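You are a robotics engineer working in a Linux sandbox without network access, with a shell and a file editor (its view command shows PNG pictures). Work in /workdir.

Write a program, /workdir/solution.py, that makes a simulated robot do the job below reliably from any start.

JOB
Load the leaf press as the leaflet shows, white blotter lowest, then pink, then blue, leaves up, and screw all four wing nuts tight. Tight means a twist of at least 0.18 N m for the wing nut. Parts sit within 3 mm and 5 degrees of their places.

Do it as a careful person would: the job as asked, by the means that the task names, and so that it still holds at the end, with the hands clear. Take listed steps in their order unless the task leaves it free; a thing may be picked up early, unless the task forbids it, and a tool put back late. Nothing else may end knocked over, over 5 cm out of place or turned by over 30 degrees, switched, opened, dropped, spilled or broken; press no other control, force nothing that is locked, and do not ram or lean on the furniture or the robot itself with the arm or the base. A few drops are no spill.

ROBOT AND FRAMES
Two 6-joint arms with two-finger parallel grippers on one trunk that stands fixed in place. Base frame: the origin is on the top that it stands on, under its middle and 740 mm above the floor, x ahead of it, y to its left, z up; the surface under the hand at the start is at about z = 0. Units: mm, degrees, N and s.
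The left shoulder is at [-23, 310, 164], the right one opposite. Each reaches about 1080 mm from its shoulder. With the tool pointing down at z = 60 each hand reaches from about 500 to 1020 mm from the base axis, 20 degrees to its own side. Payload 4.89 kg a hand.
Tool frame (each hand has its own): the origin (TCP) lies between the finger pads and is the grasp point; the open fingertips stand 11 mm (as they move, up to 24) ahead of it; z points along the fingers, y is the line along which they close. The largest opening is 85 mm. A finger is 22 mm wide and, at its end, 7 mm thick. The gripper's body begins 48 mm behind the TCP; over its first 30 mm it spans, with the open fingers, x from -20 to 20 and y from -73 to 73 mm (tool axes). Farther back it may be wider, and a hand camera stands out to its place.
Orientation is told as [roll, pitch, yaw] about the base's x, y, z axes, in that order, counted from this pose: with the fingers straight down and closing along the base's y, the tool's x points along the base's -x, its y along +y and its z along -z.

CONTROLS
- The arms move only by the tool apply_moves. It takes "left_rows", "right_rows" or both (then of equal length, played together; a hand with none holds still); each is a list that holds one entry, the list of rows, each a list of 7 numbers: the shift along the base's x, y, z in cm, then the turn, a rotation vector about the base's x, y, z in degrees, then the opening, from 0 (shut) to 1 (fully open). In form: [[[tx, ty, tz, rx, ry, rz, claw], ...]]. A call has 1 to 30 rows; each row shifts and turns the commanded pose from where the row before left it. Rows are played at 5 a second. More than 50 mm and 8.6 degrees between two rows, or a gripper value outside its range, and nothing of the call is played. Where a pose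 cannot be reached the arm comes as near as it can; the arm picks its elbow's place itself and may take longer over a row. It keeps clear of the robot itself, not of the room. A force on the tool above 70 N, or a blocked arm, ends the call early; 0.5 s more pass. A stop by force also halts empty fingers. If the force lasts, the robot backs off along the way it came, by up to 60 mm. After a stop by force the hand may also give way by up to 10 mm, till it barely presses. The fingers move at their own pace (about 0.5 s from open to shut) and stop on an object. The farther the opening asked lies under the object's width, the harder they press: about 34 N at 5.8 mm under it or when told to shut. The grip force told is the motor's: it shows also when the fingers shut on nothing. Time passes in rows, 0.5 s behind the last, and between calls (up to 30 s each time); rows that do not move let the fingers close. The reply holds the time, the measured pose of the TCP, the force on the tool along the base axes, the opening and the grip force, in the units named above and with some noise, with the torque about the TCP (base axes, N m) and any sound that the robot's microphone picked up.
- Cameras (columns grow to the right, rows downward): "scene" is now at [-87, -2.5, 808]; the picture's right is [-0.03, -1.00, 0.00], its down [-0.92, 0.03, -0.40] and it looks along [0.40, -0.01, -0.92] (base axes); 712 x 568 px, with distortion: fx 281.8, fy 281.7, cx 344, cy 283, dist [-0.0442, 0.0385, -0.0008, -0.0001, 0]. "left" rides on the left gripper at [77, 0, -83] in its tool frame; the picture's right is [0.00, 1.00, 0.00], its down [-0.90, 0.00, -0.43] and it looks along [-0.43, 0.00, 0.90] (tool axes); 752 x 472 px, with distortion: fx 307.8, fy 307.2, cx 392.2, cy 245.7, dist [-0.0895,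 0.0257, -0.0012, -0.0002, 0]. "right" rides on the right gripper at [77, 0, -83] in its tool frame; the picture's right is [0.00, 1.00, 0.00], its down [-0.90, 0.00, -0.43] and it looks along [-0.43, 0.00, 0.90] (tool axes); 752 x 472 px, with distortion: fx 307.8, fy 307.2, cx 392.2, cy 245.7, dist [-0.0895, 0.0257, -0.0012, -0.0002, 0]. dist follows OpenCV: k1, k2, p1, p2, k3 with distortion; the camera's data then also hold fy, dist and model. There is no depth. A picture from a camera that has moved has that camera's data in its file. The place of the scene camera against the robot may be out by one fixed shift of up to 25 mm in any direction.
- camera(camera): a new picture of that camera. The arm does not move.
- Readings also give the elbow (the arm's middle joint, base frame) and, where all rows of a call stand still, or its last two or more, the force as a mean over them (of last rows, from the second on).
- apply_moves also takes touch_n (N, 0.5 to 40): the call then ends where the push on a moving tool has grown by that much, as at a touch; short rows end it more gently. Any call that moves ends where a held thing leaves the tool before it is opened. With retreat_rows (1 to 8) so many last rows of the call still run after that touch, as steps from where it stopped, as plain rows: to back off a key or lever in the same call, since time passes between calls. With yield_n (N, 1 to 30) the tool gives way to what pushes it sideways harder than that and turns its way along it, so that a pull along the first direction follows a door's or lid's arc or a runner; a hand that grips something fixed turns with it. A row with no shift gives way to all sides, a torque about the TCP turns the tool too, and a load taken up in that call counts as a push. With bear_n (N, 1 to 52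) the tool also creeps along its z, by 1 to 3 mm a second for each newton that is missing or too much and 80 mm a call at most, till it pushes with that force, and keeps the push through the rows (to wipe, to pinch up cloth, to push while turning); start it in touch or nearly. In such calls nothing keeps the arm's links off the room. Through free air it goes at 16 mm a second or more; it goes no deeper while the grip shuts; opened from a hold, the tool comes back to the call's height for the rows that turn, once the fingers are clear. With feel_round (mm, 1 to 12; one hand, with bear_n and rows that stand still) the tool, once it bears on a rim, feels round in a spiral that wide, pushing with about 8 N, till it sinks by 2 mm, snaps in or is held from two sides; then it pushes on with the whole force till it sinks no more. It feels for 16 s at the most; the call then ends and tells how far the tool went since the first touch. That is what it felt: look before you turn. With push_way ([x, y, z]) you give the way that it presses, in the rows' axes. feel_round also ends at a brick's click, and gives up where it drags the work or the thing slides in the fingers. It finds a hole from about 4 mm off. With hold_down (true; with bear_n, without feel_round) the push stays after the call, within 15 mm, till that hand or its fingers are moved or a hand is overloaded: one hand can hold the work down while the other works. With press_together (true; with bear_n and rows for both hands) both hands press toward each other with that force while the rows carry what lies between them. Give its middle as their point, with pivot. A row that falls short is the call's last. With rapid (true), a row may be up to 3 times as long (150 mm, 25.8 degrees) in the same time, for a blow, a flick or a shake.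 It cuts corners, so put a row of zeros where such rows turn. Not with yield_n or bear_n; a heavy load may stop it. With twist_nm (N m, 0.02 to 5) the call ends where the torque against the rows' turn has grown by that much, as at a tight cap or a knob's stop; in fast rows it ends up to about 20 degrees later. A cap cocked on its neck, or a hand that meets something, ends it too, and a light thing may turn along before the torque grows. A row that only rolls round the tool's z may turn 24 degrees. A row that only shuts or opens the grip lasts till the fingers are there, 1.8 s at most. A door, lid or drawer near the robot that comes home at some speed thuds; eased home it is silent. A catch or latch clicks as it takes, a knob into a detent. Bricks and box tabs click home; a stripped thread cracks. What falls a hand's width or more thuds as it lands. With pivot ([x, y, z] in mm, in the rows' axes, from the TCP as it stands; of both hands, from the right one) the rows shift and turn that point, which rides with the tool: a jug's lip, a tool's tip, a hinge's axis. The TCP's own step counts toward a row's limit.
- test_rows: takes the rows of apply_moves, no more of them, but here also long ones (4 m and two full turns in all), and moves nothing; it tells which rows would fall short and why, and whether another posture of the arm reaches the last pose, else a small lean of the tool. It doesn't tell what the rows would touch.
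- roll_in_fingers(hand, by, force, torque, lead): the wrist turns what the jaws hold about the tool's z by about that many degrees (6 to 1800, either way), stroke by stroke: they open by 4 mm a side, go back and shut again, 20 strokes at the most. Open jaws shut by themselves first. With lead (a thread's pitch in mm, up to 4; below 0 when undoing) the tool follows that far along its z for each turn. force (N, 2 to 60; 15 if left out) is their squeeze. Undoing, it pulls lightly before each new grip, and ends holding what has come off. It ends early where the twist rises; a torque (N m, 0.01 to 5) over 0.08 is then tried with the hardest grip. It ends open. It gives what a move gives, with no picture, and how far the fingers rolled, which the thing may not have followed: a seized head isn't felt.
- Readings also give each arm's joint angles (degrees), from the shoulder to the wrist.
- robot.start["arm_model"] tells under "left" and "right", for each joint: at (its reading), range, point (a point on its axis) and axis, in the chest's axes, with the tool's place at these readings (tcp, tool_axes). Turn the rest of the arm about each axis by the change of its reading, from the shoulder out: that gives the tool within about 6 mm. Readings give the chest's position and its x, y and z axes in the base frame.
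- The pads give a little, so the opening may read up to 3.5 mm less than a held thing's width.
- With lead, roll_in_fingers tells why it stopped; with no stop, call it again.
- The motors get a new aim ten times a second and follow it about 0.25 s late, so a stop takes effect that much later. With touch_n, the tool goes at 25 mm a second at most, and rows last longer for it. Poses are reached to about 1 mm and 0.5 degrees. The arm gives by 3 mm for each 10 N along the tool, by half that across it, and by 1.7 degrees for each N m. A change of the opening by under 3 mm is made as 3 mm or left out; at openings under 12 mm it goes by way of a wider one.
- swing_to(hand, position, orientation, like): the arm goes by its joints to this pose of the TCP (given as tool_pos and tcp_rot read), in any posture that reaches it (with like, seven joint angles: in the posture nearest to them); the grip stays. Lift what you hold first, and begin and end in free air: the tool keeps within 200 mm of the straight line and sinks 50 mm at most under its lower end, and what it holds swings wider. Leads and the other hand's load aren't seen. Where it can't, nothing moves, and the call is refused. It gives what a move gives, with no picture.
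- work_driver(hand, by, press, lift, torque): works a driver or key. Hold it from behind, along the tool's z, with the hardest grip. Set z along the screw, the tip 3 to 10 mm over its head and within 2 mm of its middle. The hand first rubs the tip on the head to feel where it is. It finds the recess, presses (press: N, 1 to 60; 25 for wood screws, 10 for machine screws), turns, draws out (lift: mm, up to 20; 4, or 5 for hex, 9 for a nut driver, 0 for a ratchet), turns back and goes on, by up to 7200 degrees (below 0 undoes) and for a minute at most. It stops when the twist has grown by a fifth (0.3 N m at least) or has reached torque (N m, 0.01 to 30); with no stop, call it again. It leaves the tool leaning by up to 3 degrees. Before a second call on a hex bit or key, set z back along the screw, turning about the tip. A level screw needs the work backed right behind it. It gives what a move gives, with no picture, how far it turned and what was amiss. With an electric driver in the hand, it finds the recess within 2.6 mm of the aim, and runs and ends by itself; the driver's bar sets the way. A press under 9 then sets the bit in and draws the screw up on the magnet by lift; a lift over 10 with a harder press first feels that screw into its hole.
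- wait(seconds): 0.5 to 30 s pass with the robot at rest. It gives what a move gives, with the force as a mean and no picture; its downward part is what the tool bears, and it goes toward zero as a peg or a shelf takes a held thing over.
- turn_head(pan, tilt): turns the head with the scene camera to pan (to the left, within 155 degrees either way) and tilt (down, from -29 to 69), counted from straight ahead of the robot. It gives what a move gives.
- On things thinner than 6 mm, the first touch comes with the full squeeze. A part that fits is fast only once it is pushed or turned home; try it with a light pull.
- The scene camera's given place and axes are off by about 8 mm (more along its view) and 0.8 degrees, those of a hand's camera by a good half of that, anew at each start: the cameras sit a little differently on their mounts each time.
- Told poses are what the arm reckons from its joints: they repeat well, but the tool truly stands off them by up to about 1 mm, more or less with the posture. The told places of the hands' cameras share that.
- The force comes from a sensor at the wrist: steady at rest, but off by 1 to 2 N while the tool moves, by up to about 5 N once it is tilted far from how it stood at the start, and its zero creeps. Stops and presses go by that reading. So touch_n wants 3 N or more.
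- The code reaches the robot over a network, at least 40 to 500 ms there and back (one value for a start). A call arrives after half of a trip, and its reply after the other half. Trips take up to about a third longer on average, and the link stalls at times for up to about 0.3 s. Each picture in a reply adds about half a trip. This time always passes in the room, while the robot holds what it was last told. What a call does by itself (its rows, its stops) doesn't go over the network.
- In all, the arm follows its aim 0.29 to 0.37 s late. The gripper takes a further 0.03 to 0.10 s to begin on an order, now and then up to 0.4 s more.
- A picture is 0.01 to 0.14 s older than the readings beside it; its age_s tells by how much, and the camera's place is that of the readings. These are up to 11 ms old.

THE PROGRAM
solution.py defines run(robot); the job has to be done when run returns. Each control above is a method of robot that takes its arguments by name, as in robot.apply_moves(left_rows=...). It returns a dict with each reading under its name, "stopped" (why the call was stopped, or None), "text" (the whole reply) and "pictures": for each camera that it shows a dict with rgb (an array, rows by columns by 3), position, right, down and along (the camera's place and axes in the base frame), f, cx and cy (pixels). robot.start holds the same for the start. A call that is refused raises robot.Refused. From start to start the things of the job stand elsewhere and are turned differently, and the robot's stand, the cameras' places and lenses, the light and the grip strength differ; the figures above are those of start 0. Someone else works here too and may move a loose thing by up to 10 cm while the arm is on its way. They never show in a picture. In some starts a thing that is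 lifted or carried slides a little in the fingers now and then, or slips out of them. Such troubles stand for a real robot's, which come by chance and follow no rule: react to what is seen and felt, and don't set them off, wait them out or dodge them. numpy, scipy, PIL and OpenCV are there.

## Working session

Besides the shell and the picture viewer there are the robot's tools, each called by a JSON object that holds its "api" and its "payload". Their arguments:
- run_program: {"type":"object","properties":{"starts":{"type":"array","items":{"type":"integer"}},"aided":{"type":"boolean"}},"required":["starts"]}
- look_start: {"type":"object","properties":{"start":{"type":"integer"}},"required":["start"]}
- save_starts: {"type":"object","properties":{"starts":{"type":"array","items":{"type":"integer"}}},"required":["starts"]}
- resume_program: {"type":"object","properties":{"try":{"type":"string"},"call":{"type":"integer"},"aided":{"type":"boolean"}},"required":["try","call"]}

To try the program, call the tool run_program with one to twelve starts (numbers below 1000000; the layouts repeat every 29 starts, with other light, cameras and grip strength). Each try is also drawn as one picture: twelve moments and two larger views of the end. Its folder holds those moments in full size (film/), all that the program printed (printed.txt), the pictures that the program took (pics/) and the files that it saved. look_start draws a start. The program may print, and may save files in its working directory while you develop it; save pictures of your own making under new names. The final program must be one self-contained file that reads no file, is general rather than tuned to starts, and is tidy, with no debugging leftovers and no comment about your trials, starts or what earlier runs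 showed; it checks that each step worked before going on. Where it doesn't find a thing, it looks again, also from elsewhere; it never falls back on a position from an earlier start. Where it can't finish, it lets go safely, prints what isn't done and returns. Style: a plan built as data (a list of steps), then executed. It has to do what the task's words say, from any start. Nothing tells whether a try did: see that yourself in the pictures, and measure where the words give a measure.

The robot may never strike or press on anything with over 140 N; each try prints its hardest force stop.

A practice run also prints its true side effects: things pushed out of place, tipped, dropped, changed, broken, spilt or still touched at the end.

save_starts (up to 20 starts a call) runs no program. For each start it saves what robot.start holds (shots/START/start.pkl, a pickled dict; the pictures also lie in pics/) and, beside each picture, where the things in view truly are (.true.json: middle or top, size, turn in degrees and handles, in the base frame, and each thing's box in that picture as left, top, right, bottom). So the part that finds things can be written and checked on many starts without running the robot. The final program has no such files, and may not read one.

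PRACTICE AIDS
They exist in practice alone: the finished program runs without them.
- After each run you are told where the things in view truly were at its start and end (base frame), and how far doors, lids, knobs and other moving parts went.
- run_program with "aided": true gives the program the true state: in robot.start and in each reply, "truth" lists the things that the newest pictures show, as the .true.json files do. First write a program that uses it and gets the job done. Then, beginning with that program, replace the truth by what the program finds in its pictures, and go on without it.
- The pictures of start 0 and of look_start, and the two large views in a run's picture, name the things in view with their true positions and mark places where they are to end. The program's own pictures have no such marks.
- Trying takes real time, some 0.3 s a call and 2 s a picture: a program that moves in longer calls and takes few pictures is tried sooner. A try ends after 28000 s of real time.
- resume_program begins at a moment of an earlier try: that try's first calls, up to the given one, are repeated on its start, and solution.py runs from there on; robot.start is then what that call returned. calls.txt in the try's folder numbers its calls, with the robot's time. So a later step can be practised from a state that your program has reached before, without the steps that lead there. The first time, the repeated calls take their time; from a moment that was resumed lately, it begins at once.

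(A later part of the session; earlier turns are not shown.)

View /workdir/view/a.png

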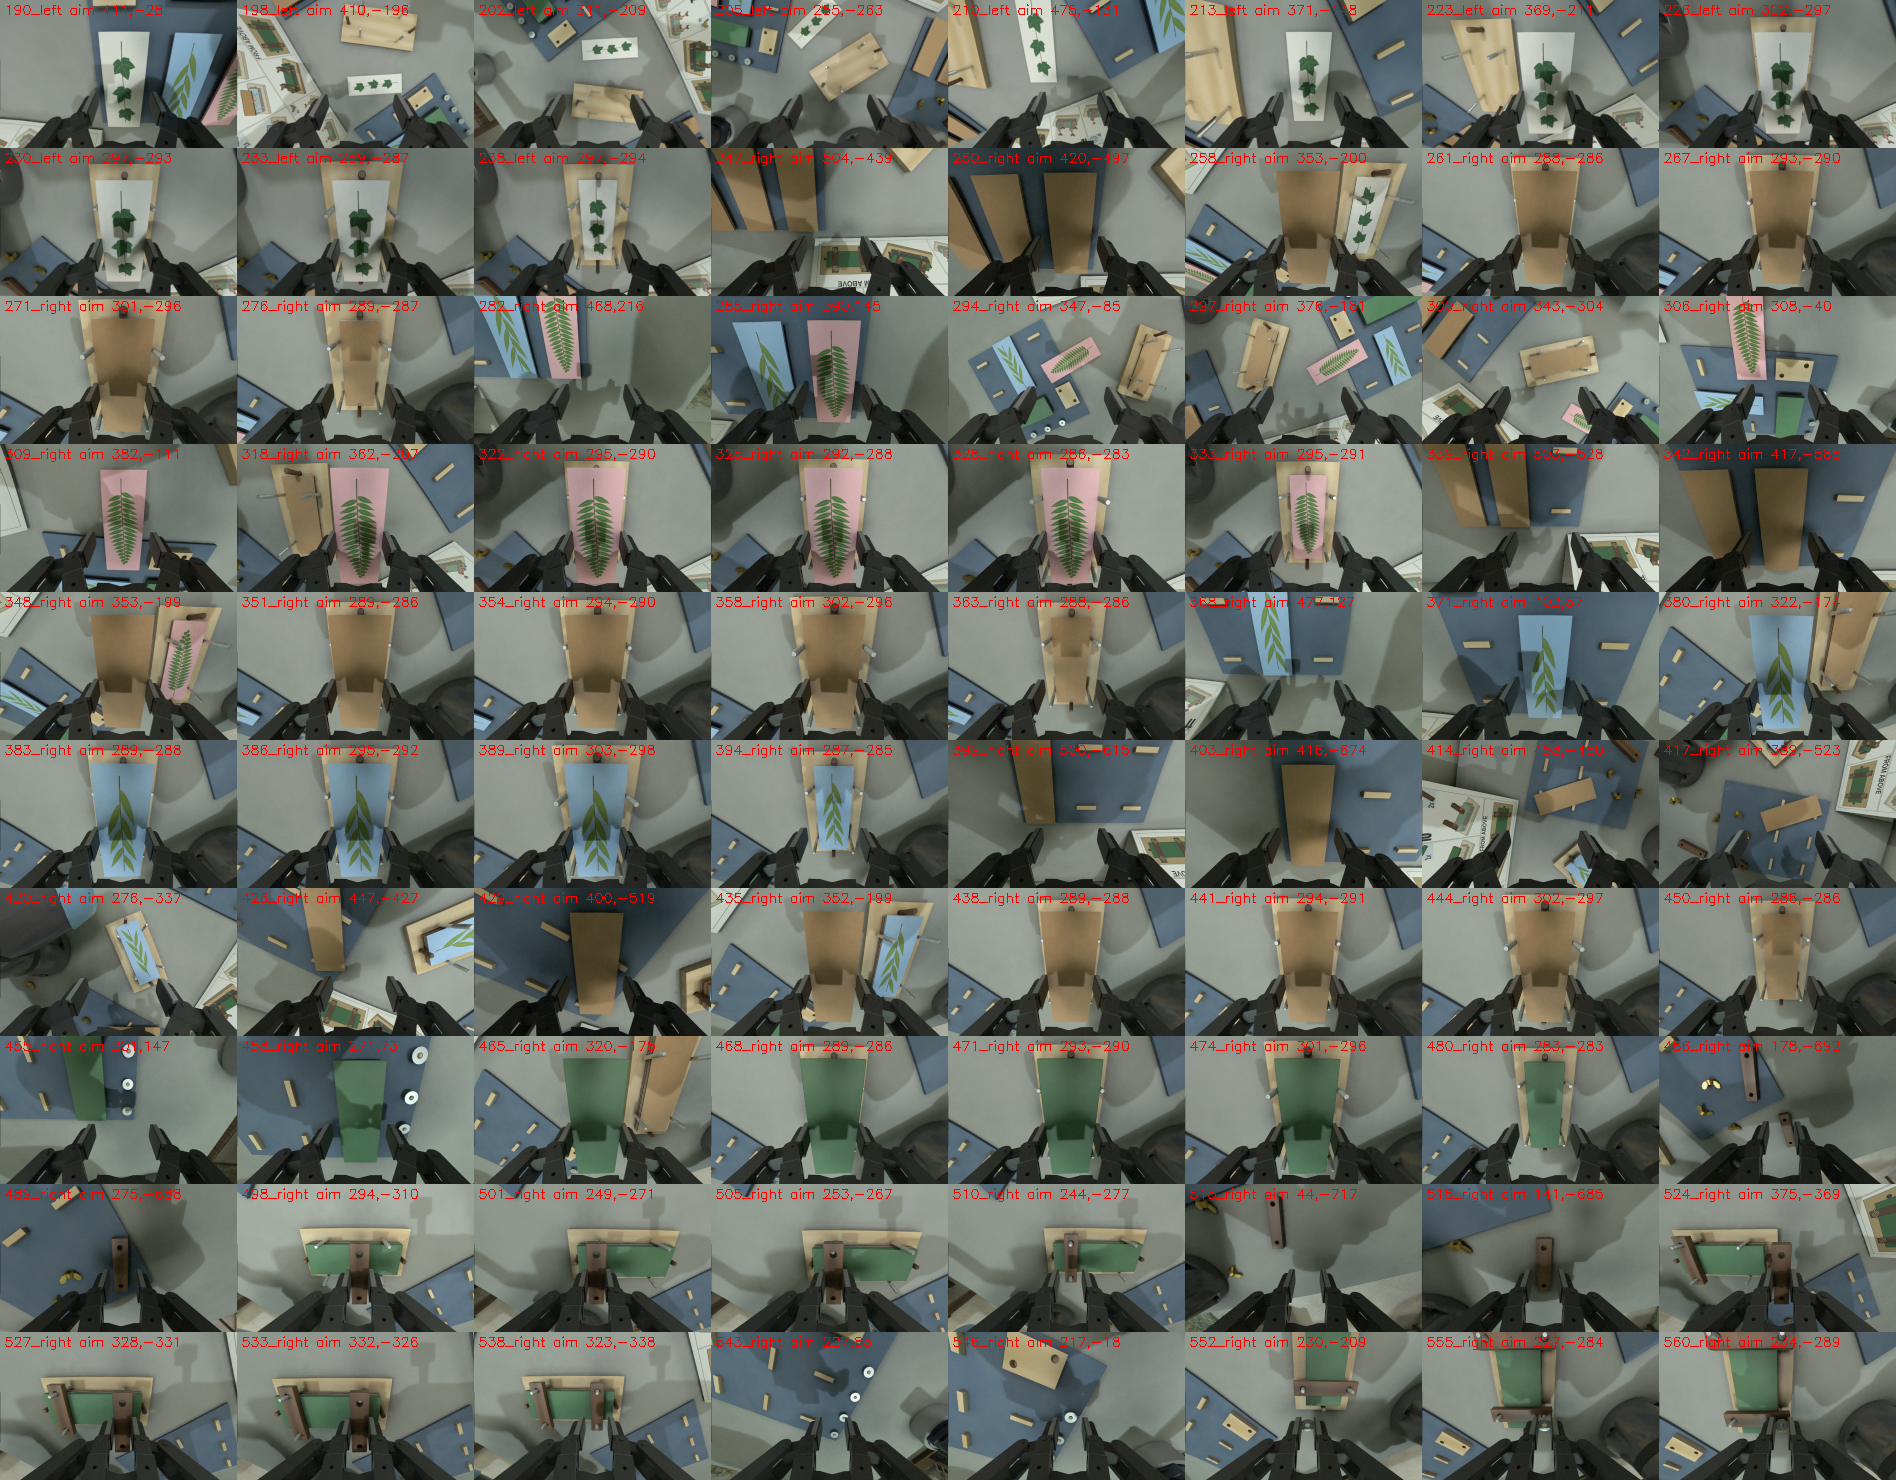

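View /workdir/view/zoom.png

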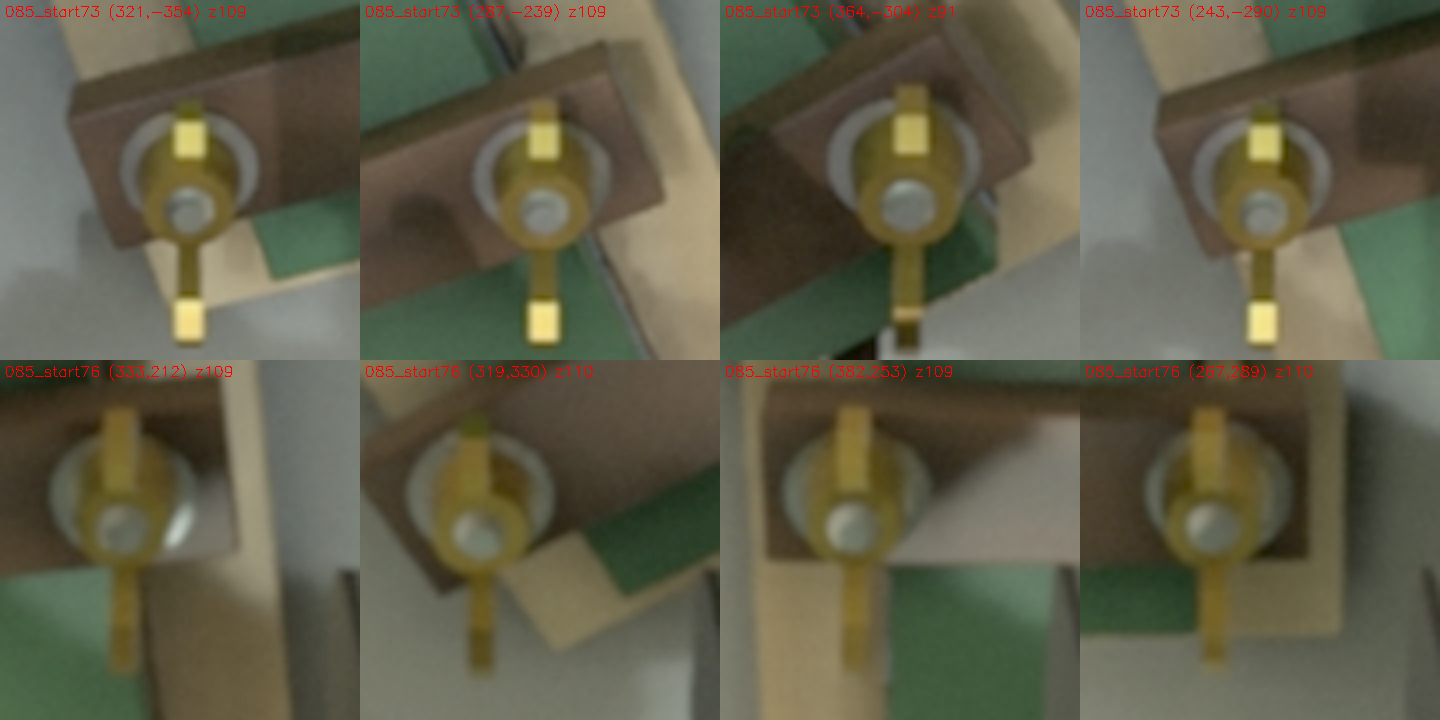

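```bash
cd /workdir && md5sum solution.py runs/08[1-5]_start*/solution.py | awk '{print $1}' | sort | uniq -c; for d in runs/08[1-5]_start*; do echo "$d slips $(grep -c slipped $d/printed.txt) missed $(grep -c 'did not close' $d/printed.txt) moved $(grep -c 'not where' $d/printed.txt) other $(grep Trying $d/printed.txt | grep -vc 'slipped\|did not close\|not where') | $(tail -1 $d/printed.txt)"; done; cat runs/08[1-5]_start*/printed.txt | grep Trying | sed 's/ out of the .*//' | sort | uniq -c; grep -nE "open\(|pickle|truth|time\.|/workdir" solution.py
```

```text
     11 ac192397b054e698425434edf0727c34
runs/081_start55 slips 1 missed 2 moved 0 other 0 | The press is loaded and its wing nuts are tight.
runs/081_start57 slips 0 missed 1 moved 0 other 0 | The press is loaded and its wing nuts are tight.
runs/082_start33 slips 0 missed 0 moved 0 other 0 | The press is loaded and its wing nuts are tight.
runs/082_start37 slips 2 missed 0 moved 0 other 0 | The press is loaded and its wing nuts are tight.
runs/083_start40 slips 0 missed 0 moved 1 other 0 | The press is loaded and its wing nuts are tight.
runs/083_start46 slips 5 missed 2 moved 0 other 1 | The press is loaded and its wing nuts are tight.
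runs/084_start59 slips 3 missed 0 moved 1 other 1 | The press is loaded and its wing nuts are tight.
runs/084_start85 slips 2 missed 6 moved 1 other 1 | The press is loaded and its wing nuts are tight.
runs/085_start73 slips 4 missed 1 moved 1 other 1 | The press is loaded and its wing nuts are tight.
runs/085_start76 slips 4 missed 5 moved 2 other 0 | The press is loaded and its wing nuts are tight.
      1 Trying again: the clamp batten is not where it was
      1 Trying again: the drying card slipped
      2 Trying again: the end stop slipped
     13 Trying again: the fingers did not close on the washer
      4 Trying again: the fingers did not close on the wing nut
      1 Trying again: the left camera has no view of the press
      1 Trying again: the pink blotter slipped
      2 Trying again: the right hand fell short
      7 Trying again: the washer slipped
      1 Trying again: the white blotter is not where it was
      1 Trying again: the white blotter slipped
      4 Trying again: the wing nut is not where it was
      9 Trying again: the wing nut slipped
      1 Trying again: there is no clear way for the right hand
```

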